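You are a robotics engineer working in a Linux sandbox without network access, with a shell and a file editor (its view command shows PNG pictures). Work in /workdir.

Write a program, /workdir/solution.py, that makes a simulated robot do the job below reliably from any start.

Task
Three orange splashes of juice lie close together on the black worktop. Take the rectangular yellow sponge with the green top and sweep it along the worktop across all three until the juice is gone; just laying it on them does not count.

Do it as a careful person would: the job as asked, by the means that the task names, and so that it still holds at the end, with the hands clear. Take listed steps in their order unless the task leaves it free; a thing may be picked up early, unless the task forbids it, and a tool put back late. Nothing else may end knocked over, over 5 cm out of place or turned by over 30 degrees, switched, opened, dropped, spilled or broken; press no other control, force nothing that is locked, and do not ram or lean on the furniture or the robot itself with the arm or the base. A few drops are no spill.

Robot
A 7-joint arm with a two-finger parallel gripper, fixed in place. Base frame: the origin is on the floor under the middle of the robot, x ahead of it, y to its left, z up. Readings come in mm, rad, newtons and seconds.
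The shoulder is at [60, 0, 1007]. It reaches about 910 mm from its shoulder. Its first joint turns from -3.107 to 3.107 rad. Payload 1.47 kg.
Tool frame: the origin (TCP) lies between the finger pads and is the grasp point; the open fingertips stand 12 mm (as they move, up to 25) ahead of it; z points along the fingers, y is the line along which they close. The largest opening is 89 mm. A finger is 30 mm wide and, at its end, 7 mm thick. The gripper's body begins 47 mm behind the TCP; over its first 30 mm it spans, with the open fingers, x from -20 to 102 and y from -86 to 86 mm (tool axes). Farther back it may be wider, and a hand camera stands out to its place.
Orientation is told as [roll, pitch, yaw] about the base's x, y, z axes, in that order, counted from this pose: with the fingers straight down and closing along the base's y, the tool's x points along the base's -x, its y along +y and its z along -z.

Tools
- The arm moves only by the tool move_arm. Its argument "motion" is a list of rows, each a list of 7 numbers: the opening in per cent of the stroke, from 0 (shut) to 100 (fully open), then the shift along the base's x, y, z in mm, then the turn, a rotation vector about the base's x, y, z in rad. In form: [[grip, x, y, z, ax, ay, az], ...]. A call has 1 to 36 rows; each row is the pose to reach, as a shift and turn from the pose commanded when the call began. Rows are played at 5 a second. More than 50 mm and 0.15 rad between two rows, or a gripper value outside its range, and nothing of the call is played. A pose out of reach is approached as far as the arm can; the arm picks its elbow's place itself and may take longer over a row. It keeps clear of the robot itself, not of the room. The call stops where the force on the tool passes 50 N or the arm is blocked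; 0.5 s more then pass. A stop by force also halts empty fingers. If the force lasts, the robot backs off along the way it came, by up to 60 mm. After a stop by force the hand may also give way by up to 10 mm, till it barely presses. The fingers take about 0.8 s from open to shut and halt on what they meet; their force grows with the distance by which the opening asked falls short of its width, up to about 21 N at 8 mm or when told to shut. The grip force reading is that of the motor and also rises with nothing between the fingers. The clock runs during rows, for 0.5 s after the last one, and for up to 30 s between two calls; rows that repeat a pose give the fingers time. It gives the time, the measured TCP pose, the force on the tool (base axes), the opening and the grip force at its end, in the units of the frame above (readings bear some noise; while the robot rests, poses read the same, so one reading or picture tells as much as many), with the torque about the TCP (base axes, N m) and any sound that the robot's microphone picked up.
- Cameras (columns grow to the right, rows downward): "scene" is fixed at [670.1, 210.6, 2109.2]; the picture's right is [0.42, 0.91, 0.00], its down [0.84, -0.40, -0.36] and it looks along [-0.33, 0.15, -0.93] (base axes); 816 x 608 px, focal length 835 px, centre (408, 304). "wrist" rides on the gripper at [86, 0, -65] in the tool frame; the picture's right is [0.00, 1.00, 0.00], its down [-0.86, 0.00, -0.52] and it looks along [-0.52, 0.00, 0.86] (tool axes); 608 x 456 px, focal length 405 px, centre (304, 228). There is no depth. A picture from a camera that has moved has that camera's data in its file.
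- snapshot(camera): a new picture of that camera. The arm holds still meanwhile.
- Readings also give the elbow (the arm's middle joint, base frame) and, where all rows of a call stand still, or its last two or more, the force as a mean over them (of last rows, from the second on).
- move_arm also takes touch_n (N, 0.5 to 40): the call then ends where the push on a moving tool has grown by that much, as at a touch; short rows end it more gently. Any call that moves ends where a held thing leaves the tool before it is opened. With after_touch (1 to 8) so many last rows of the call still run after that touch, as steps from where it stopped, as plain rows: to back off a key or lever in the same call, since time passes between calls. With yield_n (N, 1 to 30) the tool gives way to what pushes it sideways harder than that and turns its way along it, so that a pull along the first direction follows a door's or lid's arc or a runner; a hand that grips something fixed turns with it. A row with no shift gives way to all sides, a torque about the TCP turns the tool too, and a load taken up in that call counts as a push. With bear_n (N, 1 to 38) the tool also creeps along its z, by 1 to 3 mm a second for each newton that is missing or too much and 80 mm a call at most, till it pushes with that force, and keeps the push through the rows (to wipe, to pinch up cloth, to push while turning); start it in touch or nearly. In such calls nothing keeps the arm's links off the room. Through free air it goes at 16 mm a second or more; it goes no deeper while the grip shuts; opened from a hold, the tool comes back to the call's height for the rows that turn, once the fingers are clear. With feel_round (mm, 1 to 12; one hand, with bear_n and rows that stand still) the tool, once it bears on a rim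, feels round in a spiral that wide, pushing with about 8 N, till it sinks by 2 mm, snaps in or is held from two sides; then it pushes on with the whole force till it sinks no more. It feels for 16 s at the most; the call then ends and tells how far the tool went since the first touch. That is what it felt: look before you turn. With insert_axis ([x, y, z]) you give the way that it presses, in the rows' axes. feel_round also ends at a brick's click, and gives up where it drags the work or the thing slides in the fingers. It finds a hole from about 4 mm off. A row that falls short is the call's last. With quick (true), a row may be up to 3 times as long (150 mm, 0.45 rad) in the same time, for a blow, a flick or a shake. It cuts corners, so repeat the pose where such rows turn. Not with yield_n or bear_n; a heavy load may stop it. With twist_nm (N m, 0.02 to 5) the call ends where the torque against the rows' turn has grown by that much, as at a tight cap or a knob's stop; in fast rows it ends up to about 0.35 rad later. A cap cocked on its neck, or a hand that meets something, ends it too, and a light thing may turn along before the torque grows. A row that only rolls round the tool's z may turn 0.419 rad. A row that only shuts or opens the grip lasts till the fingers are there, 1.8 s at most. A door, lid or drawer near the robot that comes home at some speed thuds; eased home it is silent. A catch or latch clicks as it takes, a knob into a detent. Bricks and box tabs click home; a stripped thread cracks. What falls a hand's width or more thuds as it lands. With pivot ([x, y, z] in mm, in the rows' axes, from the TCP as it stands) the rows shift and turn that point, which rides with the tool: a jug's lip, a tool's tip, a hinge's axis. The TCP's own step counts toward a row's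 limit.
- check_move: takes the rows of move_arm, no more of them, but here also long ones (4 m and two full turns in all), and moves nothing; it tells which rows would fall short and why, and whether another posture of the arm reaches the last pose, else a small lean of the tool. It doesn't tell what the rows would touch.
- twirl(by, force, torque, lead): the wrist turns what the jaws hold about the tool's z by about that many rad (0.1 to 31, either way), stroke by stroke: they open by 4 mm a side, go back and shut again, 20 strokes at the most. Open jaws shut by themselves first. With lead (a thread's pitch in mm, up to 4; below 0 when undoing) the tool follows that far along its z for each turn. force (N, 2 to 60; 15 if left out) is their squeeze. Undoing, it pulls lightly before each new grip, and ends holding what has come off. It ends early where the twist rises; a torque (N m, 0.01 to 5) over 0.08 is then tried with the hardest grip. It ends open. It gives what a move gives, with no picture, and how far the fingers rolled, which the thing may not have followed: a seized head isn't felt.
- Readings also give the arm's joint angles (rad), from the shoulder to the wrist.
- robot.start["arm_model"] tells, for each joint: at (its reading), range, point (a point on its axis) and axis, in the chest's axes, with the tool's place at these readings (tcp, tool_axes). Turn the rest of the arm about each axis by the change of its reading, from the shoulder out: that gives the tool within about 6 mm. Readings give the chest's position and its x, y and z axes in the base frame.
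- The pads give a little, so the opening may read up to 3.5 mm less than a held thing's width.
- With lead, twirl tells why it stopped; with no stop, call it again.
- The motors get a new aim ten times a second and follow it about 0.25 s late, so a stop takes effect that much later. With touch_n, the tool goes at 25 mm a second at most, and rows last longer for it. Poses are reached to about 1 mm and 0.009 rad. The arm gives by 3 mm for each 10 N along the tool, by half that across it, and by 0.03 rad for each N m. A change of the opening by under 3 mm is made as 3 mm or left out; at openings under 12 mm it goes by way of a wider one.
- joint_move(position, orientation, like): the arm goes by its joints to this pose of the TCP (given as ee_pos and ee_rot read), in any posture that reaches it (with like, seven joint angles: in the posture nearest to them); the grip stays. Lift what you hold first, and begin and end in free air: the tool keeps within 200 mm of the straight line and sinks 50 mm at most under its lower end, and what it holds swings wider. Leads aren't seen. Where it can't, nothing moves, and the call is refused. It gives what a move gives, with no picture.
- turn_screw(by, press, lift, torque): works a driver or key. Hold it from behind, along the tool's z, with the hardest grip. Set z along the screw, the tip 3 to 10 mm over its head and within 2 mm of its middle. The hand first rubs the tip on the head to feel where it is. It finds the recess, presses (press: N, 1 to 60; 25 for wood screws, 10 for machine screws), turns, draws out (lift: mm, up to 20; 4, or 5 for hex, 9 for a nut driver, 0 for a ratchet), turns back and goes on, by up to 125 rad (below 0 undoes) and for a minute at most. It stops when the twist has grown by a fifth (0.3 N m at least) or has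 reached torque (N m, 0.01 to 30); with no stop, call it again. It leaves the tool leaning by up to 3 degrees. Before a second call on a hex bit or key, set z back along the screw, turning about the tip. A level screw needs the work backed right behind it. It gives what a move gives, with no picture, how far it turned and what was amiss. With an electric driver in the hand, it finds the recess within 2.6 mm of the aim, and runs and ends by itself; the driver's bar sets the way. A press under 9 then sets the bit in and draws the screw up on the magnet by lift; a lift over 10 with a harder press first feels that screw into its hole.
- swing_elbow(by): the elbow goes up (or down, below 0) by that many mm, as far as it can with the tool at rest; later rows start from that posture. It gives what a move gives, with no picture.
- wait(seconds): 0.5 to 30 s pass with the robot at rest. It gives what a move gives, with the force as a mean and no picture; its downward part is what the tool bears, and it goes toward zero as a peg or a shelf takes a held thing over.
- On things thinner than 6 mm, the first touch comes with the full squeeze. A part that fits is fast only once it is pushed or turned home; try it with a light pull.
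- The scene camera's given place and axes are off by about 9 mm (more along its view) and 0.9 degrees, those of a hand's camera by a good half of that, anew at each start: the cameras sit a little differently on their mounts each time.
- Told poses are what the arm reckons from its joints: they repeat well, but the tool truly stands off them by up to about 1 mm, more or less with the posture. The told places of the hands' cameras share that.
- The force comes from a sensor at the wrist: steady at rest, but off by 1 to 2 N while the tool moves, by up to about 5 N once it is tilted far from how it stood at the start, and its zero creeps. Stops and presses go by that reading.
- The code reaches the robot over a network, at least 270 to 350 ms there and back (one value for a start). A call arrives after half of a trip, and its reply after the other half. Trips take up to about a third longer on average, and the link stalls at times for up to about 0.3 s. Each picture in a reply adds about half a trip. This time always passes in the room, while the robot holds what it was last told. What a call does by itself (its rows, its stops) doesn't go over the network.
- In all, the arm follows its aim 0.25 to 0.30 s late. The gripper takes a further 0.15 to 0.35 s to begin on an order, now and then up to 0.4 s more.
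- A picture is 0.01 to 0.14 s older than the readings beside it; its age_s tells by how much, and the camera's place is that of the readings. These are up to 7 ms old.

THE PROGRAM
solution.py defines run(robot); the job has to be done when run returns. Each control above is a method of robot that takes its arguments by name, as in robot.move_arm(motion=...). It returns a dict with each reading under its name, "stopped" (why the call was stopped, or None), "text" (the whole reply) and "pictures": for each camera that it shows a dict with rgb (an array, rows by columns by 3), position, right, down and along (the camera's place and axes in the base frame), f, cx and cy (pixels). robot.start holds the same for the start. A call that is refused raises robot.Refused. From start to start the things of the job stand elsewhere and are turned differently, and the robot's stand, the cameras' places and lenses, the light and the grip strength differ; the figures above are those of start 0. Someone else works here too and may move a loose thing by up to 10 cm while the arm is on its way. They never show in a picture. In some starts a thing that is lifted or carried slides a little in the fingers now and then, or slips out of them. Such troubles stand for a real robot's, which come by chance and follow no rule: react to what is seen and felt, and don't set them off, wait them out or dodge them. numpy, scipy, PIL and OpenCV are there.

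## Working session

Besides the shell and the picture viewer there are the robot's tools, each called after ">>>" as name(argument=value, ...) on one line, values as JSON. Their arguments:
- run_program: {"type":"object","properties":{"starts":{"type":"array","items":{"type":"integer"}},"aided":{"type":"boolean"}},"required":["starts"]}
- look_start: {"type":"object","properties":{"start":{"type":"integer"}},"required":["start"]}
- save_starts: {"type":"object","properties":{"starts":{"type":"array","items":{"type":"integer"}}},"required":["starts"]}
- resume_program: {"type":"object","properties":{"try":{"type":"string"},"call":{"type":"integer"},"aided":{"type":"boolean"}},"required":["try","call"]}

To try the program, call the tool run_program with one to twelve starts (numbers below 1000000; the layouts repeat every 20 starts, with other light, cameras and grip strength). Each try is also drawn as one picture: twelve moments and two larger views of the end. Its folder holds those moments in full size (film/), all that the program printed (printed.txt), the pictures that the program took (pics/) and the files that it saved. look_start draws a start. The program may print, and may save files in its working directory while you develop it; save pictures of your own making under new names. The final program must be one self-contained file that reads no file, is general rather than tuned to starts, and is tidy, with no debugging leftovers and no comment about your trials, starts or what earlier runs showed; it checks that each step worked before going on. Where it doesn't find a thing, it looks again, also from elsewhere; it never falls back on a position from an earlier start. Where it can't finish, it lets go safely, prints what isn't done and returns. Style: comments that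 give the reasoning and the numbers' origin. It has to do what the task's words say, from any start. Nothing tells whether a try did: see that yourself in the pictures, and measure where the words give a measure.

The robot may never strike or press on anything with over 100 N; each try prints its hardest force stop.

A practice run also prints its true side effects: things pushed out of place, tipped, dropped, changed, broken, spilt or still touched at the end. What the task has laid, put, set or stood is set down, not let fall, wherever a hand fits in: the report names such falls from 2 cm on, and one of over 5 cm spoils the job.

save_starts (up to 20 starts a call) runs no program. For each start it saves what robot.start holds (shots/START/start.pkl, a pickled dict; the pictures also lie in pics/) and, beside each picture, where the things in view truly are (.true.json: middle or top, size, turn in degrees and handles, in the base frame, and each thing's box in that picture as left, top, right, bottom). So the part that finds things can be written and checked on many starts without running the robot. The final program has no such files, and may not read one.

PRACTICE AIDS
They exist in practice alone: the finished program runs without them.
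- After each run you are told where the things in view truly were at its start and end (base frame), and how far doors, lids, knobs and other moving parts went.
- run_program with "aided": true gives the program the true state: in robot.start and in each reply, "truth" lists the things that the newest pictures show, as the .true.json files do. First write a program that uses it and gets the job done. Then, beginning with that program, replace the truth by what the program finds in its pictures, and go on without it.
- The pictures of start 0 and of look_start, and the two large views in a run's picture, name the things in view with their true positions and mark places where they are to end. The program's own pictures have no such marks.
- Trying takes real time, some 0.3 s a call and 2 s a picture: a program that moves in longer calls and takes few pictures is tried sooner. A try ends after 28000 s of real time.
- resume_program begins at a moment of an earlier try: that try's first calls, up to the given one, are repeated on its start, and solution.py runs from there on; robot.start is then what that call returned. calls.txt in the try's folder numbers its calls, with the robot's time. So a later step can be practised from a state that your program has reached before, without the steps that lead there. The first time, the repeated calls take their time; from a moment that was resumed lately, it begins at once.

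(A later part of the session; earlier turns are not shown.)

View /workdir/work/grip.png

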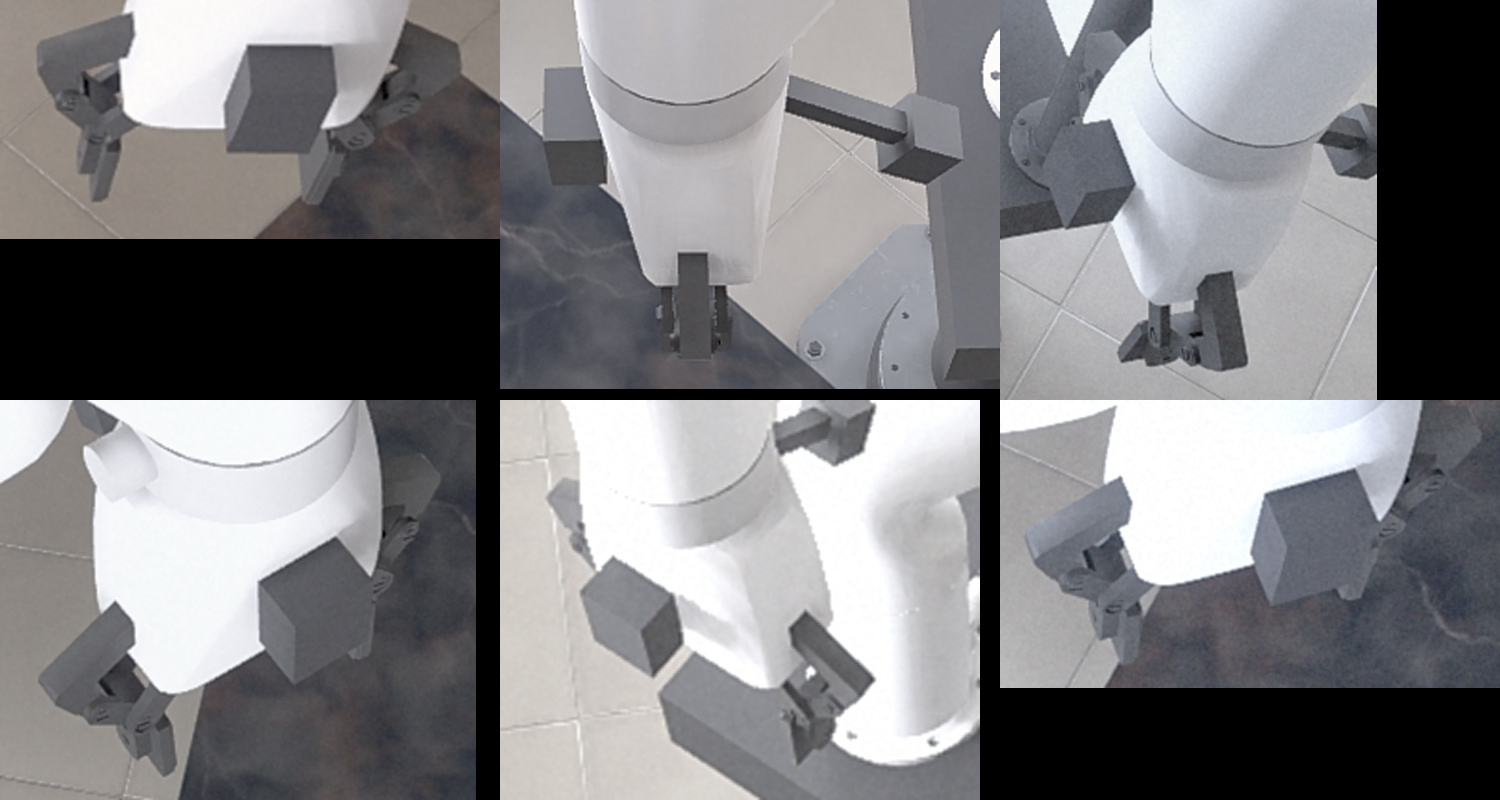

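```bash
cd /workdir && cat > work/vis.py <<'E'
import numpy as np, cv2
def hsv_of(pic):
    return cv2.cvtColor(cv2.GaussianBlur(pic['rgb'],(0,0),1).astype(np.float32)/255,cv2.COLOR_RGB2HSV)
def on_plane(pic,px,z):
    px=np.asarray(px,float).reshape(-1,2)
    d=(np.outer((px[:,0]+.5-pic['cx'])/pic['f'],pic['right'])+np.outer((px[:,1]+.5-pic['cy'])/pic['f'],pic['down'])+np.asarray(pic['along']))
    p=np.asarray(pic['position'],float)
    return (p+d*((z-p[2])/d[:,2])[:,None])[:,:2]
def outlines(pic,mask,z):
    mask=cv2.morphologyEx(mask.astype(np.uint8),cv2.MORPH_OPEN,np.ones((3,3),np.uint8))
    out=[]
    for c in cv2.findContours(mask,cv2.RETR_EXTERNAL,cv2.CHAIN_APPROX_NONE)[0]:
        c=c[:,0]
        if len(c)<8: continue
        cut=c.min()<2 or c[:,0].max()>mask.shape[1]-3 or c[:,1].max()>mask.shape[0]-3
        out.append((on_plane(pic,c,z).astype(np.float32),cut))
    return out
def sponge(pic,z=932):
    h,s,v=np.moveaxis(hsv_of(pic),2,0)
    res=[]
    for o,cut in outlines(pic,(h>95)&(h<172)&(s>.2)&(v>.13),z):
        a=cv2.contourArea(o)
        if a<500: continue
        c,(w,l),ang=cv2.minAreaRect(o)
        if w<l: w,l,ang=l,w,ang+90
        res.append((np.array(c),w,l,ang%180,a/(w*l),cut))
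    return res
def juice(pic,z=900):
    h,s,v=np.moveaxis(hsv_of(pic),2,0)
    res=[]
    for o,cut in outlines(pic,(h>20)&(h<38)&(s>.42)&(v>.35),z):
        a=cv2.contourArea(o)
        res.append((o.mean(0),a,cut))
    return res
if __name__=='__main__':
    import pickle,json
    np.set_printoptions(precision=0,suppress=True)
    for s in range(20):
        d=pickle.load(open(f'shots/{s}/start.pkl','rb'))
        t=json.load(open(f'shots/{s}/pics/000_scene.true.json'))['things'][0]
        c=np.array(t['corners'])[:,:2]; e=[c[1]-c[0],c[2]-c[1]]; e=max(e,key=np.linalg.norm); ta=np.degrees(np.arctan2(e[1],e[0]))%180
        print(s,'true',t['centre'],round(ta))
        for cam in ['scene','wrist']:
            p=d['pictures'][cam]
            print('   ',cam,[f"err{r[0]-t['centre'][:2]} {r[1]:.0f}x{r[2]:.0f} da{(r[3]-ta+90)%180-90:.1f} fill{r[4]:.2f} cut{int(r[5])}" for r in sponge(p)],[f"{r[0]} {r[1]:.0f}" for r in juice(p)])
E
python3 work/vis.py
```

```text
0 true [551.0, 459.0, 916.0] 175
    scene ['err[31. 14.] 95x65 da0.4 fill0.95 cut0'] ['[527. 352.] 1419', '[470. 324.] 1437', '[469. 381.] 1427']
    wrist ['err[-29.  -3.] 94x63 da0.7 fill0.91 cut1'] ['[475. 338.] 1163', '[421. 311.] 1254', '[421. 367.] 1235']
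1 true [484.0, 533.0, 916.0] 170
    scene ['err[-12. -10.] 97x66 da-0.2 fill0.95 cut0'] ['[353. 372.] 1528', '[410. 401.] 1470', '[352. 429.] 1528']
    wrist [] ['[425. 415.] 1509', '[374. 435.] 583', '[368. 387.] 1542']
2 true [452.0, 500.0, 916.0] 89
    scene ['err[-13. -14.] 98x66 da0.3 fill0.93 cut0'] ['[378. 361.] 1444', '[338. 384.] 264', '[314. 405.] 164', '[322. 332.] 1426']
    wrist ['err[-0.  0.] 97x69 da-0.8 fill0.94 cut0'] ['[387. 374.] 1495', '[330. 346.] 1528', '[330. 403.] 1549']
3 true [503.0, 458.0, 916.0] 39
    scene ['err[14. 20.] 97x67 da0.8 fill0.95 cut0'] ['[383. 332.] 1331', '[382. 389.] 1325', '[439. 361.] 1289']
    wrist ['err[ -3. -39.] 63x18 da-17.4 fill0.54 cut1'] ['[423. 341.] 1394', '[366. 312.] 1442', '[366. 368.] 1432']
4 true [454.0, 385.0, 916.0] 39
    scene ['err[-5. 14.] 97x64 da0.0 fill0.96 cut0'] ['[384. 318.] 1489', '[328. 291.] 1516', '[328. 347.] 1502']
    wrist ['err[-3.  2.] 97x68 da0.5 fill0.91 cut0'] ['[391. 307.] 1420', '[334. 282.] 1108', '[334. 335.] 1460']
5 true [457.0, 484.0, 916.0] 56
    scene ['err[-7. 10.] 95x64 da-0.4 fill0.96 cut0'] ['[328. 417.] 1419', '[383. 389.] 1365', '[329. 362.] 1400']
    wrist ['err[ -3. -10.] 98x65 da-1.1 fill0.95 cut0'] ['[385. 370.] 1460', '[328. 343.] 1490', '[329. 399.] 1489']
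6 true [503.0, 405.0, 916.0] 126
    scene ['err[16.  3.] 94x65 da-0.1 fill0.96 cut0'] ['[476. 310.] 1428', '[420. 282.] 1469', '[420. 338.] 1473']
    wrist [] []
7 true [528.0, 422.0, 916.0] 114
    scene ['err[-14.   6.] 96x65 da0.4 fill0.94 cut0'] ['[390. 341.] 1418', '[390. 286.] 1412', '[446. 313.] 1381']
    wrist ['err[-22.   2.] 106x55 da-24.3 fill0.64 cut1'] ['[466. 305.] 1210', '[410. 276.] 1332', '[408. 333.] 1279']
8 true [435.0, 424.0, 916.0] 137
    scene ['err[1. 0.] 95x66 da0.7 fill0.96 cut0'] ['[391. 306.] 1368', '[335. 278.] 1395', '[334. 333.] 1411']
    wrist ['err[-6.  2.] 97x67 da0.0 fill0.94 cut0'] ['[385. 308.] 1394', '[329. 280.] 1419', '[329. 336.] 1440']
9 true [430.0, 436.0, 916.0] 29
    scene ['err[-11.  10.] 95x65 da-0.3 fill0.95 cut0'] ['[377. 315.] 1356', '[321. 343.] 1391', '[321. 287.] 1383']
    wrist ['err[-11.   0.] 95x65 da-0.6 fill0.95 cut0'] ['[380. 309.] 1298', '[325. 337.] 1362', '[324. 283.] 1306']
10 true [439.0, 409.0, 916.0] 142
    scene ['err[-8.  7.] 97x65 da0.5 fill0.96 cut0'] ['[322. 338.] 1488', '[380. 310.] 1452', '[323. 281.] 1481']
    wrist ['err[9. 7.] 101x68 da1.0 fill0.92 cut0'] ['[399. 308.] 1560', '[342. 280.] 1583', '[340. 337.] 1574']
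11 true [499.0, 449.0, 916.0] 63
    scene ['err[10. 17.] 95x65 da-0.2 fill0.96 cut0'] ['[434. 357.] 1505', '[378. 329.] 1538', '[377. 386.] 1543']
    wrist ['err[ -5. -48.] 59x26 da-41.4 fill0.58 cut1'] ['[419. 338.] 1445', '[363. 310.] 1485', '[363. 365.] 1384']
12 true [486.0, 466.0, 916.0] 70
    scene ['err[6. 2.] 96x66 da-0.2 fill0.96 cut0'] ['[429. 341.] 1481', '[372. 313.] 1509', '[371. 370.] 1522']
    wrist ['err[-5. -4.] 94x67 da-0.8 fill0.95 cut0'] ['[420. 339.] 1375', '[364. 312.] 1394', '[364. 367.] 1415']
13 true [532.0, 478.0, 916.0] 51
    scene ['err[33. -4.] 97x69 da-0.5 fill0.94 cut0'] ['[433. 343.] 1584', '[432. 400.] 1566', '[491. 371.] 1533', '[679. 565.] 10']
    wrist [] ['[456. 373.] 1362', '[414. 387.] 81', '[399. 345.] 1431']
14 true [467.0, 378.0, 916.0] 166
    scene ['err[26. 13.] 99x66 da0.7 fill0.96 cut0'] ['[450. 279.] 1529', '[393. 250.] 1546', '[391. 308.] 1562']
    wrist ['err[-2.  3.] 100x63 da0.3 fill0.92 cut0'] ['[426. 273.] 1481', '[367. 248.] 1237', '[370. 301.] 1512']
15 true [653.0, 317.0, 916.0] 38
    scene ['err[-10.  -1.] 94x64 da-0.7 fill0.96 cut0'] ['[419. 341.] 1098', '[360. 368.] 1415']
    wrist ['err[-11.  -7.] 99x65 da-0.3 fill0.91 cut0'] ['[415. 338.] 1436', '[369. 365.] 618', '[369. 308.] 634']
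16 true [491.0, 518.0, 916.0] 69
    scene ['err[-6. -1.] 100x67 da0.6 fill0.94 cut0'] ['[419. 409.] 1523', '[361. 437.] 1547', '[362. 380.] 1562']
    wrist [] ['[441. 403.] 89', '[378. 377.] 283']
17 true [470.0, 461.0, 916.0] 1
    scene ['err[-4.  6.] 98x67 da-0.2 fill0.95 cut0'] ['[361. 315.] 1496', '[361. 373.] 1502', '[419. 344.] 1459']
    wrist ['err[-8. -2.] 97x67 da-0.2 fill0.95 cut0'] ['[415. 339.] 1421', '[359. 368.] 1465', '[358. 311.] 1479']
18 true [445.0, 417.0, 916.0] 108
    scene ['err[14. 11.] 98x69 da-1.8 fill0.94 cut0'] ['[343. 345.] 1446', '[400. 315.] 1425', '[343. 288.] 1435']
    wrist [] ['[389. 294.] 1199', '[332. 265.] 1317', '[331. 323.] 1337']
19 true [522.0, 433.0, 916.0] 116
    scene ['err[-2. 11.] 93x65 da-0.1 fill0.96 cut0'] ['[459. 319.] 1376', '[404. 292.] 1393', '[403. 347.] 1402']
    wrist ['err[-2.  2.] 95x69 da1.0 fill0.93 cut0'] ['[460. 307.] 1467', '[404. 279.] 1516', '[403. 335.] 1512']
```

```bash
cd /workdir && cat > solution.py <<'E'
import numpy as np, cv2, pickle
from scipy.spatial.transform import Rotation as Rot
E
sed -n '2,/^if __name__/p' work/vis.py | head -n -1 >> solution.py && cat >> solution.py <<'E'
class Arm:
    def __init__(s,robot): s.r=robot; s.st=robot.start; s.grip=100; s.log=[]
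    @property
    def pos(s): return np.array(s.st['ee_pos'],float)
    @property
    def rot(s): return Rot.from_euler('xyz',s.st['ee_rot'])
    def call(s,rows,**kw):
        s.st=s.r.move_arm(motion=[[float(v) for v in r] for r in rows],**kw)
        t=s.st
        print(t['clock'],t['ee_pos'],t['ee_rot'],'F',t['ft_force'],'T',t['ft_torque'],'w',t['grip_width'],t['grasp_force'],'q',t['joint angles'],t['stopped'],list(t.get('pictures',{})))
        return t
    def go(s,pos,yaw,lean=(0,0),step=40,**kw):
        R=Rot.from_euler('z',yaw)*Rot.from_rotvec([lean[0],lean[1],0])
        d=np.array(pos)-s.pos; rv=(R*s.rot.inv()).as_rotvec()
        n=int(max(1,np.ceil(np.linalg.norm(d)/step),np.ceil(np.linalg.norm(rv)/.13)))
        return s.call([[s.grip,*(d*k/n),*(rv*k/n)] for k in range(1,n+1)],**kw)
    def snap(s,cam):
        t=s.r.snapshot(camera=cam); s.log.append(t); return t['pictures'][cam]
def run(robot):
    a=Arm(robot)
    P=robot.start['pictures']['scene']
    J=np.mean([j[0] for j in juice(P) if j[1]>300],0); S=sponge(P)[0]
    print(J,S)
    for yaw,lean in [(0,(0,.3)),(-1.5,(0,-.3)),(-3,(.3,0)),(-1.5,(-.3,0))]:
        a.go([*J,1080],yaw,lean); p=a.snap('wrist'); print(juice(p))
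    print(a.st['text'])
    yaw=np.radians((S[3]+45)%180-45)
    a.go([*S[0],1060],yaw); S=sponge(a.snap('wrist'))[0]; print(S)
    yaw=np.radians((S[3]+45)%180-45)
    a.go([*S[0],980],yaw); S=sponge(a.snap('wrist'))[0]; print(S)
    a.go([*S[0],930],yaw,step=4,touch_n=4); a.snap('wrist')
    for g in (80,74,70,66,62,58):
        a.grip=g; a.call([[g,0,0,0,0,0,0]]*2)
    print(a.st['text'])
    a.snap('wrist')
    a.go([*S[0],1060],yaw,step=20); a.snap('wrist')
    a.go([*J,1150],0); p=a.snap('wrist'); js=juice(p); print(js)
    J=np.mean([j[0] for j in js if j[1]>300],0)
    a.go([J[0],J[1]-90,945],0)
    a.go([J[0],J[1]-90,915],0,step=2,touch_n=2)
    print(a.st['text'])
    a.call([[a.grip,0,0,0,0,0,0]]*8,bear_n=5); a.snap('wrist')
    a.call([[a.grip,0,10*k,0,0,0,0] for k in range(1,19)],bear_n=5); print(a.st['text']); a.snap('wrist'); a.snap('scene')
    a.go([*a.pos[:2],1000],0)
    a.go([*J,1150],0); p=a.snap('wrist'); js=juice(p); print(js); a.snap('scene')
    pickle.dump(a.log,open('log.pkl','wb'))
E
```

```text
(no output)
```

>>> run_program(starts=[0])

```text
start 0: the program ran to its end; ended at 61 s after 36 calls; force stops 0; side effects: sponge is still touched; picture: runs/002_start0/film.png
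truly, at the start (base frame, mm): sponge middle [551.0, 459.0, 916.0]
truly, at the end (base frame, mm): sponge middle [459.0, 338.0, 1133.0]; sink plug middle [661.0, 400.0, 913.0], turned -45.0 degrees; used mug middle [647.0, 555.0, 947.0], turned -65.0 degrees; drinking glass middle [728.0, 474.0, 946.0], turned -45.0 degrees; dirty plate middle [487.0, 650.0, 910.0], turned -45.0 degrees
truly, parts that move: top drawer unit drawer slides from 0 (shut) to 475 (open) mm: 0 at the start, 0 to 0 on the way, 0 at the end; dishwasher start button slides from 0 (shut) to 2 (open) mm: -0 at the start, -0 to -0 on the way, -0 at the end; second drawer unit drawer slides from 0 (shut) to 475 (open) mm: 0 at the start, 0 to 0 on the way, 0 at the end
2.335] None []
42.4 [488.4, 351.6, 1149.4] [0.0, 0.0, -0.003] F [0.2, 0.2, 0.0] T [-0.03, 0.04, 0.0] w 52.6 5.0 q [0.812, 0.37, -0.183, 1.035, 0.066, 1.742, -2.487] None []
[(array([487.01212, 337.35272], dtype=float32), 1407.9384248936549, np.False_), (array([431.56226, 365.33   ], dtype=float32), 1366.4120361786336, np.True_), (array([431.7544 , 309.23224], dtype=float32), 1382.7573900204152, np.True_)]
45.8 [450.5, 248.0, 945.3] [0.0, 0.002, 0.005] F [0.0, 0.0, 0.1] T [-0.01, 0.0, 0.0] w 52.6 4.9 q [0.757, 0.0, -0.192, 2.105, 0.0, 1.037, -2.581] None []
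48.5 [450.8, 248.2, 932.5] [0.002, 0.0, 0.002] F [0.2, -0.1, 1.2] T [0.02, 0.04, 0.01] w 53.0 5.4 q [0.754, 0.016, -0.19, 2.128, 0.005, 0.998, -2.58] stopped in row 9: the force on the tool changed by as much as was asked; the commanded pose now lies on the row's line, as far along as the tool got []
clock: 48.5
ee_pos: [450.8, 248.2, 932.5]
ee_rot: [0.002, 0.0, 0.002]
ft_force: [0.2, -0.1, 1.2]
ft_torque: [0.02, 0.04, 0.01]
grip_width: 53.0
grasp_force: 5.4
joint angles: [0.754, 0.016, -0.19, 2.128, 0.005, 0.998, -2.58]
elbow: [107.8, 31.1, 1299.2]
joints allow a turn about the tool's z of: [5.585, -0.349]
chest position: [0.0, 0.1, 1007.0]
chest axes: [[1.0, 0.0, 0.0], [0.0, 1.0, 0.0], [0.0, 0.0, 1.0]]
stopped in row 9: the force on the tool changed by as much as was asked; the commanded pose now lies on the row's line, as far along as the tool got
50.9 [451.1, 248.3, 929.8] [0.002, -0.002, 0.002] F [-0.1, -0.1, 4.6] T [0.0, 0.08, 0.01] w 53.4 6.3 q [0.752, 0.019, -0.188, 2.133, 0.005, 0.99, -2.581] None []
55.9 [452.0, 426.8, 928.9] [0.0, -0.002, -0.002] F [0.7, -2.4, 5.0] T [-0.05, 0.08, 0.01] w 53.0 5.8 q [0.867, 0.398, -0.047, 1.63, 0.019, 1.114, -2.323] None []
clock: 55.9
ee_pos: [452.0, 426.8, 928.9]
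ee_rot: [0.0, -0.002, -0.002]
ft_force: [0.7, -2.4, 5.0]
ft_torque: [-0.05, 0.08, 0.01]
grip_width: 53.0
grasp_force: 5.8
joint angles: [0.867, 0.398, -0.047, 1.63, 0.019, 1.114, -2.323]
elbow: [167.0, 121.9, 1257.0]
joints allow a turn about the tool's z of: [5.934, -0.873]
chest position: [-0.1, -0.0, 1007.0]
chest axes: [[1.0, 0.0, 0.0001], [0.0, 1.0, 0.0001], [-0.0001, -0.0001, 1.0]]
58.2 [450.1, 427.8, 997.2] [0.002, 0.0, 0.0] F [0.3, 0.1, -0.2] T [-0.03, 0.05, 0.01] w 52.6 5.0 q [0.855, 0.36, -0.031, 1.487, 0.012, 1.293, -2.318] None []
60.3 [450.4, 337.6, 1150.5] [0.0, 0.0, 0.0] F [0.2, -0.5, 0.3] T [0.06, 0.05, 0.01] w 52.6 4.7 q [0.752, 0.192, -0.047, 1.276, 0.01, 1.674, -2.435] None []
[]
```

```bash
cd /workdir && ls runs/002_start0 runs/002_start0/pics | head -70; head -c 6500 runs/002_start0/printed.txt
```

```text
runs/002_start0:
calls.txt
film
film.png
log.pkl
pics
printed.txt
solution.py

runs/002_start0/pics:
000_scene.json
000_scene.png
000_wrist.json
000_wrist.png
002_wrist.json
002_wrist.png
005_wrist.json
005_wrist.png
007_wrist.json
007_wrist.png
010_wrist.json
010_wrist.png
012_wrist.json
012_wrist.png
015_wrist.json
015_wrist.png
017_wrist.json
017_wrist.png
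026_wrist.json
026_wrist.png
029_wrist.json
029_wrist.png
031_wrist.json
031_wrist.png
037_wrist.json
037_wrist.png
039_wrist.json
039_wrist.png
041_scene.json
041_scene.png
044_wrist.json
044_wrist.png
045_scene.json
045_scene.png
[488.75528 352.26706] (array([582.4743042 , 472.93997192]), 95.36518859863281, 65.35053253173828, 175.30279541015625, 0.9523105760406154, np.False_)
3.9 [488.6, 353.0, 1081.0] [-0.002, 0.295, 0.0] F [-0.3, 0.2, 1.0] T [-0.03, -0.06, 0.01] w 88.9 0.1 q [0.841, 0.623, -0.461, 0.864, 0.412, 1.96, -2.609] None []
[(array([487.48358, 337.5024 ], dtype=float32), 1413.1323398072273, np.False_), (array([431.6727 , 309.51428], dtype=float32), 1458.8122844449244, np.False_), (array([431.23758, 365.5655 ], dtype=float32), 1467.440168643836, np.False_)]
8.7 [489.1, 351.9, 1079.5] [0.0, -0.297, -1.499] F [0.2, 0.2, 0.3] T [-0.02, 0.03, -0.01] w 88.9 0.0 q [1.269, 0.606, -0.827, 1.042, 0.169, 1.791, -1.105] None []
[(array([435.70398, 319.71457], dtype=float32), 1422.565096468199, np.False_), (array([490.82742, 347.43546], dtype=float32), 1387.7830128618516, np.False_), (array([436.68008, 368.7297 ], dtype=float32), 861.7366912788711, np.True_)]
12.6 [489.5, 351.5, 1079.5] [0.304, -0.002, -2.999] F [0.2, 0.0, -0.1] T [-0.01, 0.02, -0.01] w 88.9 0.0 q [1.407, 0.693, -1.107, 1.066, 0.323, 1.792, 0.304] None []
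[(array([446.37018, 316.1161 ], dtype=float32), 1410.6344562401064, np.False_), (array([445.80994, 371.48697], dtype=float32), 1424.6940165110864, np.False_), (array([501.78195, 343.5642 ], dtype=float32), 1407.439881566912, np.False_)]
16.6 [488.5, 352.3, 1080.8] [-0.298, 0.002, -1.505] F [-0.4, 0.1, 0.0] T [-0.02, -0.07, 0.01] w 88.9 0.1 q [0.918, 0.677, -0.653, 0.822, 0.522, 2.012, -1.148] None []
[(array([434.9423 , 318.65573], dtype=float32), 1452.0764129394665, np.False_), (array([490.56497, 346.8253 ], dtype=float32), 1418.09333082987, np.False_), (array([434.61707, 374.90298], dtype=float32), 1471.3057883568108, np.False_)]
clock: 16.6
ee_pos: [488.5, 352.3, 1080.8]
ee_rot: [-0.298, 0.002, -1.505]
ft_force: [-0.4, 0.1, 0.0]
ft_torque: [-0.02, -0.07, 0.01]
grip_width: 88.9
grasp_force: 0.1
joint angles: [0.918, 0.677, -0.653, 0.822, 0.522, 2.012, -1.148]
elbow: [216.0, 152.0, 1209.1]
joints allow a turn about the tool's z of: [4.363, -1.92]
chest position: [0.0, 0.1, 1007.0]
chest axes: [[1.0, 0.0, 0.0], [0.0, 1.0, 0.0], [0.0, 0.0, 1.0]]
18.6 [504.2, 372.6, 1075.6] [-0.255, 0.033, -1.258] F [0.1, 0.1, -0.2] T [-0.02, 0.01, 0.01] w 88.9 0.0 q [0.761, 0.88, -0.511, 0.419, 0.513, 2.124, -1.292] None []
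(array([544.85638428, 456.36883545]), 93.71268463134766, 51.436161041259766, 175.28899383544922, 0.6911899483375804, np.True_)
21.9 [544.2, 456.3, 980.5] [-0.002, -0.002, -0.08] F [0.3, 0.3, 0.5] T [-0.03, 0.04, 0.0] w 88.9 0.1 q [0.853, 0.775, -0.195, 0.894, 0.134, 1.485, -2.361] None []
(array([542.38323975, 456.99414062]), 91.73699188232422, 62.84463882446289, 175.34986114501953, 0.9701302664094144, np.False_)
25.9 [542.3, 457.3, 929.7] [0.002, 0.005, -0.082] F [0.3, 0.4, -0.2] T [-0.06, 0.05, 0.0] w 88.9 0.0 q [0.89, 0.763, -0.232, 1.065, 0.169, 1.335, -2.379] None []
28.1 [542.5, 457.2, 929.9] [0.002, 0.005, -0.084] F [0.3, 0.2, 0.0] T [-0.03, 0.05, 0.0] w 71.0 0.0 q [0.89, 0.761, -0.232, 1.065, 0.169, 1.335, -2.379] None []
29.8 [542.6, 457.2, 930.0] [0.002, 0.005, -0.084] F [0.3, 0.1, -0.1] T [0.0, 0.06, 0.0] w 65.9 0.0 q [0.89, 0.761, -0.232, 1.065, 0.169, 1.335, -2.379] None []
31.1 [542.7, 457.4, 930.5] [0.002, 0.005, -0.084] F [0.3, 0.1, 0.4] T [0.0, 0.05, 0.0] w 62.8 1.3 q [0.89, 0.761, -0.232, 1.065, 0.169, 1.335, -2.379] None []
33.3 [542.7, 457.5, 930.5] [0.004, 0.005, -0.082] F [0.3, 0.3, 1.5] T [-0.02, 0.04, 0.01] w 60.1 3.0 q [0.89, 0.761, -0.232, 1.066, 0.169, 1.333, -2.379] None []
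35.6 [542.7, 457.5, 930.7] [0.004, 0.004, -0.082] F [0.1, 0.3, 2.3] T [-0.03, 0.02, 0.01] w 57.3 4.4 q [0.89, 0.759, -0.232, 1.068, 0.169, 1.332, -2.379] None []
37.3 [542.7, 457.5, 931.0] [0.005, 0.004, -0.082] F [0.3, 0.0, 3.1] T [0.0, 0.05, 0.01] w 53.0 6.0 q [0.89, 0.757, -0.232, 1.07, 0.169, 1.33, -2.381] None []
clock: 37.3
ee_pos: [542.7, 457.5, 931.0]
ee_rot: [0.005, 0.004, -0.082]
ft_force: [0.3, 0.0, 3.1]
mean force: [0.26, 0.16, 2.85]
ft_torque: [0.0, 0.05, 0.01]
grip_width: 53.0
grasp_force: 6.0
joint angles: [0.89, 0.757, -0.232, 1.07, 0.169, 1.33, -2.381]
elbow: [220.0, 178.0, 1184.9]
joints allow a turn about the tool's z of: [5.76, -0.698]
chest position: [0.0, 0.1, 1007.0]
chest axes: [[1.0, 0.0, 0.0001], [0.0, 1.0, 0.0], [-0.0001, 0.0, 1.0]]
40.0 [542.0, 456.5, 1034.3] [-0.002, 0.0, -0.084] F [0.2, 0.2, 0.0] T [-0.03, 0.04, 0.0] w 52.6 4.8 q [0.803, 0.946, -0.188, 0.426, 0.154, 1.777, -2.335] None []
42.4 [488.4, 351.6, 1149.4] [0.0, 0.0, -0.003] F [0.2, 0.2, 0.0] T [-0.03, 0.04, 0.0] w 52.6 5.0 q [0.812, 0.37, -0.183, 1.035, 0.066, 1.742, -2.487] None []
[(array([487.01212, 337.35272], dtype=float32), 1407.9384248936549, np.False_), (array([431.56226, 365.33   ], dtype=float32), 1366.4120361786336, np.True_), (array([431.7544 , 309.23224], dtype=float32), 1382.7573900204152, np.True_)]
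45.8 [450.5, 248.0, 945.3] [0.0, 0.002, 0.005] F [0.0, 0.0, 0.1] T [-0.01, 0.0, 0.0] w 52.6 4.9 q [0.757, 0.0, -0.192, 2.105, 0.0, 1.037, -2.581] None []
48.5 [450.8, 248.2, 932.5] [0.002, 0.0, 0.002] F [0.2, -0.1, 1.2] T [0.02, 0.04, 0.01] w 53.0 5.4 q [0.754, 0.016, -0.19, 2.128, 0.005, 0.998, -2.58] stopped in row 9: the force on the tool changed by as much as was asked; the commanded pose now lies on the row's line, as far along as the tool got []
clock: 48.5
ee_pos: [450.8, 248.2, 932.5]
ee_rot: [0.002, 0.0, 0.002]
ft_force: [0.2, -0.1, 1.2]
ft_torque: [0.02, 0.04, 0.01]
grip_width: 53.0
grasp_force: 5.4
joint angles: [0.754, 0.016, -0.19, 2.128, 0.005, 0.998, -2.58]
elbow: [107.8, 31.1, 1299.2]
joints allow a turn about the tool's z of: [5.585, -0.349]
chest position: [0.0, 0.1, 1007.0]
chest axes: [[1.0, 0.0, 0.0], [0.0, 1.0, 0.0], [0.0, 0.0, 1.0]]
stopped in row 9: the force on the tool changed by as much as was asked; the commanded pose now lies on the row's line, as far along as the tool got
50.9 [451.1, 248.3, 929.8] [0.002, -0.002, 0.002] F [-0.1, -0.1, 4.6] T [0.0, 0.08, 0.01] w 53.4 6.3 q [0.752, 0.019, -0.188, 2.133, 0.005, 0.99, -2.581] None []
55.9 [452.0, 426.8, 928.9] [0.0, -0.002, -0.002] F [0.7, -2.4, 5.0] T [-0.05, 0.08, 0.01] w 53.0 5.8 q [0.867, 0.398, -0.047, 1.63, 0.019, 1.114, -2.323] None []
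clock: 55.9
ee_pos: [452.0, 426.8, 928.9]
ee_rot: [0.0, -0.002, -0.002]
ft_force: [0.7, -2.4, 5.0]
ft_torque: [-0.05, 0.08, 0.01]
grip_width: 53.0
grasp_force: 5.8
joint angles: [0.867, 0.398, -0.047, 1.63, 0.019, 1.114, -2.323]
elbow: [167.0, 121.9, 1257.0]
joints allow a 
```

View /workdir/runs/002_start0/film.png

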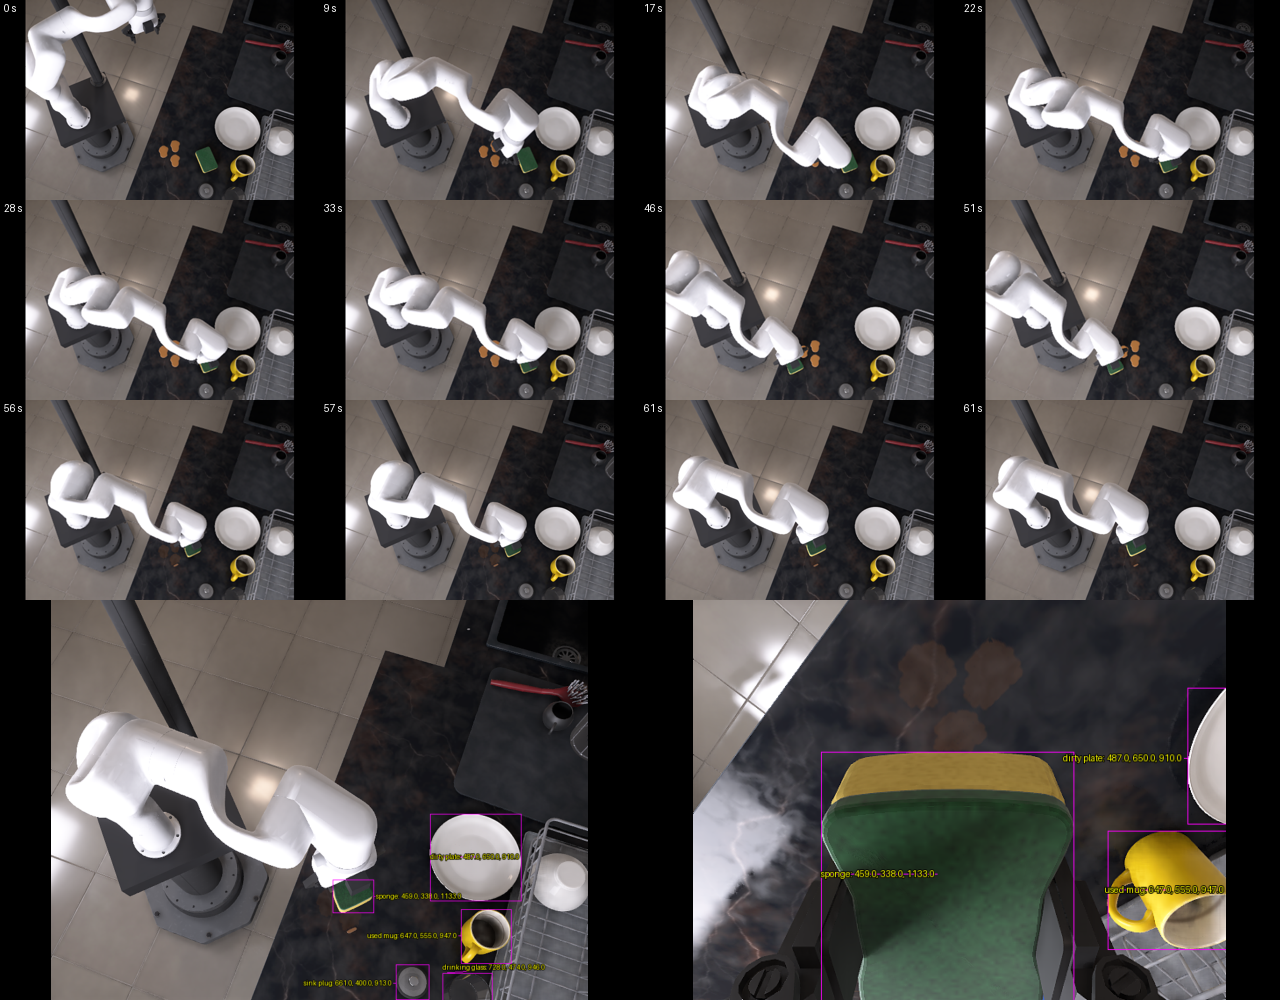

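```bash
cd /workdir && cat > work/mont.py <<'E'
import sys,cv2,numpy as np,glob,os
def mont(files,out,cols=3,w=608,h=456):
    ims=[]
    for f in files:
        im=cv2.resize(cv2.imread(f),(w,h),interpolation=cv2.INTER_AREA)
        cv2.putText(im,os.path.basename(f)[:-4],(5,20),0,.6,(0,255,255),2); ims.append(im)
    while len(ims)%cols: ims.append(np.zeros_like(ims[0]))
    cv2.imwrite(out,np.vstack([np.hstack(ims[k:k+cols]) for k in range(0,len(ims),cols)]))
if __name__=='__main__':
    d=sys.argv[1]; names=sys.argv[2:]
    if names: fs=[glob.glob(f'{d}/pics/{n}*.png')[0] for n in names]
    else: fs=sorted(glob.glob(f'{d}/pics/*.png'))
    if len(fs)>9: mont(fs,'work/m.png',5,320,240)
    else: mont(fs,'work/m.png',3,520,390)
E
python3 work/mont.py runs/002_start0 015 017 026 031 039 044; cat runs/002_start0/calls.txt | cut -c1-150 | head -20
```

```text
1 3.9 s move_arm
2 4.2 s snapshot
3 8.7 s move_arm
4 9.0 s snapshot
5 12.6 s move_arm
6 12.9 s snapshot
7 16.6 s move_arm
8 16.9 s snapshot
9 18.6 s move_arm
10 18.9 s snapshot
11 21.9 s move_arm
12 22.3 s snapshot
13 25.9 s move_arm
14 26.3 s snapshot
15 28.1 s move_arm
16 29.8 s move_arm
17 31.1 s move_arm
18 33.3 s move_arm
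19 35.6 s move_arm
20 37.3 s move_arm
```

View /workdir/work/m.png

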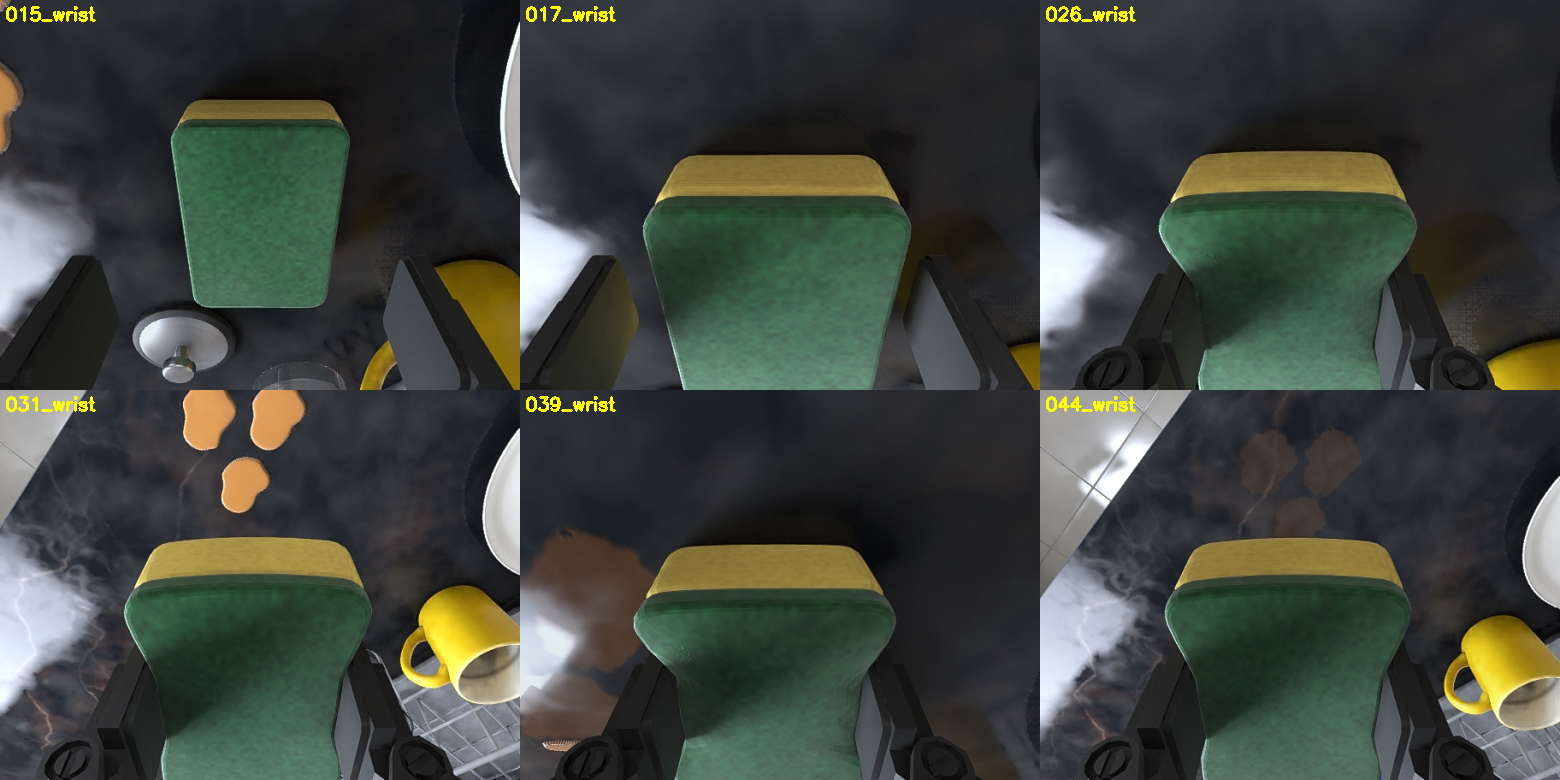

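```bash
cd /workdir && cp solution.py work/exp1.py && sed -i '/^def run(robot)/,$d' solution.py && cat >> solution.py <<'E'
def run(robot):
    a=Arm(robot); a.grip=58
    J=np.array([450.,338.])
    def look():
        a.go([*a.pos[:2],1000],0) if a.pos[2]<990 else None
        a.go([J[0]+5,J[1],1150],0); a.go([J[0]+22,J[1],1170],0); a.snap('wrist')
    look()
    for i in range(6):
        x=J[0]+12
        a.go([x,J[1]-90,940],0)
        a.go([x,J[1]-90,915],0,step=2,touch_n=2)
        a.call([[a.grip,0,0,0,0,0,0]]*5,bear_n=5)
        a.call([[a.grip,0,10*k,0,0,0,0] for k in range(1,19)],bear_n=5)
        look()
    pickle.dump(a.log,open('log.pkl','wb'))
E
```

```text
(no output)
```

>>> resume_program(try="runs/002_start0", call=36)

```text
start 0: the program ran to its end; ended at 160 s after 51 calls; force stops 0; side effects: sponge is still touched; picture: runs/003_start0/film.png
truly, at the start (base frame, mm): sponge middle [551.0, 459.0, 916.0]
truly, at the end (base frame, mm): sponge middle [482.0, 338.0, 1154.0]; sink plug middle [661.0, 400.0, 913.0], turned -45.0 degrees; used mug middle [647.0, 555.0, 947.0], turned -65.0 degrees; drinking glass middle [728.0, 474.0, 946.0], turned -45.0 degrees; dirty plate middle [487.0, 650.0, 910.0], turned -45.0 degrees
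truly, parts that move: top drawer unit drawer slides from 0 (shut) to 475 (open) mm: 0 at the start, 0 to 0 on the way, 0 at the end; dishwasher start button slides from 0 (shut) to 2 (open) mm: -0 at the start, -0 to -0 on the way, -0 at the end; second drawer unit drawer slides from 0 (shut) to 475 (open) mm: 0 at the start, 0 to 0 on the way, 0 at the end; dishwasher program dial turns from 0 (shut) to 240 (open) degrees: 0 at the start, 0 to 0 on the way, 0 at the end; dishwasher power button slides from 0 (shut) to 2 (open) mm: -0 at the start, -0 to -0 on the way, -0 at the end
-0.1, -0.2] T [0.0, 0.0, 0.01] w 53.0 5.2 q [0.344, 0.035, 0.211, 2.08, -0.005, 1.023, -2.588] None []
132.7 [462.0, 248.5, 931.9] [0.004, 0.0, 0.005] F [0.5, 0.2, 0.6] T [-0.03, 0.07, 0.0] w 53.0 5.1 q [0.344, 0.047, 0.211, 2.093, -0.009, 1.002, -2.587] stopped in row 7: the force on the tool changed by as much as was asked; the commanded pose now lies on the row's line, as far along as the tool got []
134.5 [462.2, 248.5, 929.3] [0.004, -0.002, 0.005] F [0.0, -0.1, 4.0] T [-0.04, 0.08, 0.0] w 53.4 6.4 q [0.344, 0.051, 0.211, 2.096, -0.01, 0.993, -2.585] None []
139.0 [463.0, 427.1, 928.3] [0.0, -0.004, 0.0] F [0.8, -2.1, 4.5] T [-0.07, 0.04, 0.01] w 53.4 6.2 q [0.564, 0.44, 0.311, 1.59, -0.147, 1.131, -2.234] None []
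140.4 [461.4, 428.2, 997.0] [-0.004, 0.005, 0.004] F [0.4, -0.2, -0.2] T [0.03, 0.05, 0.01] w 53.0 4.6 q [0.564, 0.412, 0.328, 1.433, -0.133, 1.323, -2.246] None []
142.3 [455.4, 337.7, 1149.3] [0.0, 0.002, -0.005] F [0.5, -0.2, -0.6] T [0.01, 0.07, 0.0] w 53.0 5.4 q [0.447, 0.216, 0.318, 1.257, -0.066, 1.679, -2.386] None []
143.7 [472.7, 338.4, 1170.6] [0.002, 0.0, 0.003] F [0.1, -0.1, -0.2] T [0.02, 0.02, 0.0] w 53.0 5.6 q [0.464, 0.318, 0.316, 1.054, -0.099, 1.782, -2.402] None []
146.4 [461.6, 247.8, 940.9] [0.002, -0.002, 0.003] F [-0.1, 0.5, -0.1] T [-0.08, -0.01, 0.0] w 53.0 4.8 q [0.304, 0.033, 0.251, 2.08, -0.009, 1.025, -2.585] None []
148.6 [462.0, 247.7, 931.7] [0.0, 0.0, -0.006] F [0.2, -0.2, 0.9] T [0.01, 0.06, 0.0] w 53.0 5.3 q [0.304, 0.047, 0.251, 2.093, -0.012, 1.004, -2.574] stopped in row 7: the force on the tool changed by as much as was asked; the commanded pose now lies on the row's line, as far along as the tool got []
150.5 [462.2, 248.0, 929.2] [0.002, 0.0, -0.006] F [-0.5, -0.6, 4.2] T [-0.01, 0.05, 0.0] w 53.4 6.2 q [0.304, 0.051, 0.251, 2.096, -0.014, 0.995, -2.573] None []
155.0 [462.4, 426.9, 928.2] [-0.002, -0.002, -0.006] F [0.5, -2.2, 5.0] T [-0.12, 0.06, 0.01] w 53.4 6.1 q [0.536, 0.445, 0.346, 1.59, -0.164, 1.134, -2.217] None []
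156.3 [461.8, 427.7, 997.4] [0.0, 0.0, 0.005] F [-0.1, 0.0, -0.2] T [-0.01, -0.01, 0.01] w 53.0 4.9 q [0.534, 0.412, 0.365, 1.44, -0.147, 1.318, -2.239] None []
158.3 [454.7, 338.4, 1150.1] [0.002, 0.0, -0.003] F [0.5, 0.3, -0.3] T [-0.03, 0.08, 0.0] w 53.0 5.4 q [0.419, 0.216, 0.354, 1.257, -0.073, 1.679, -2.382] None []
159.4 [472.3, 337.4, 1169.7] [0.0, 0.0, 0.004] F [0.5, -0.2, -0.1] T [0.01, 0.09, 0.01] w 53.0 4.9 q [0.435, 0.314, 0.353, 1.066, -0.11, 1.777, -2.395] None []
```

```bash
cd /workdir && cat > work/res.py <<'E'
import pickle,cv2,numpy as np,sys
L=pickle.load(open(sys.argv[1]+'/log.pkl','rb'))
def rect(pic,c,half=80,z=900,res=2):
    g=np.arange(-half*res,half*res)/res
    X,Y=np.meshgrid(c[0]+g,c[1]+g,indexing='ij')
    P=np.stack([X,Y,np.full_like(X,z)],-1)-pic['position']
    w=P@pic['along']; u=pic['cx']-.5+pic['f']*(P@pic['right'])/w; v=pic['cy']-.5+pic['f']*(P@pic['down'])/w
    return cv2.remap(pic['rgb'],u.astype(np.float32),v.astype(np.float32),cv2.INTER_LINEAR)
ims=[rect(t['pictures']['wrist'],(450,338)) for t in L]
ims.append(ims[-1]*0)
top=[np.clip(i[:,:,::-1]*2.2,0,255).astype(np.uint8) for i in ims]
rb=[cv2.GaussianBlur(i[...,0].astype(float)-i[...,2],(0,0),1.5) for i in ims]
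bot=[cv2.cvtColor(np.clip(100+6*r,0,255).astype(np.uint8),cv2.COLOR_GRAY2BGR) for r in rb]
cv2.imwrite('work/m.png',np.vstack([np.hstack(top[:4]),np.hstack(bot[:4]),np.hstack(top[4:8]),np.hstack(bot[4:8])]))
for r,i in zip(rb,ims): print([round(r[a-10:a+10,b-10:b+10].mean(),1) for a,b in [(122,102),(122,214),(234,160),(40,40),(234,60)]])
E
python3 work/res.py runs/003_start0
```

```text
[np.float64(6.0), np.float64(6.6), np.float64(7.6), np.float64(-0.2), np.float64(-0.3)]
[np.float64(-8.7), np.float64(-8.6), np.float64(-5.9), np.float64(-0.0), np.float64(-0.3)]
[np.float64(-9.2), np.float64(-9.3), np.float64(-6.1), np.float64(-0.0), np.float64(-0.2)]
[np.float64(-9.0), np.float64(-9.0), np.float64(-6.2), np.float64(-0.0), np.float64(-0.2)]
[np.float64(-9.4), np.float64(-9.4), np.float64(-6.5), np.float64(-0.0), np.float64(0.0)]
[np.float64(-9.5), np.float64(-9.5), np.float64(-6.3), np.float64(-0.0), np.float64(-0.0)]
[np.float64(-9.3), np.float64(-9.2), np.float64(-6.4), np.float64(-0.0), np.float64(-0.0)]
[np.float64(0.0), np.float64(0.0), np.float64(0.0), np.float64(0.0), np.float64(0.0)]
```

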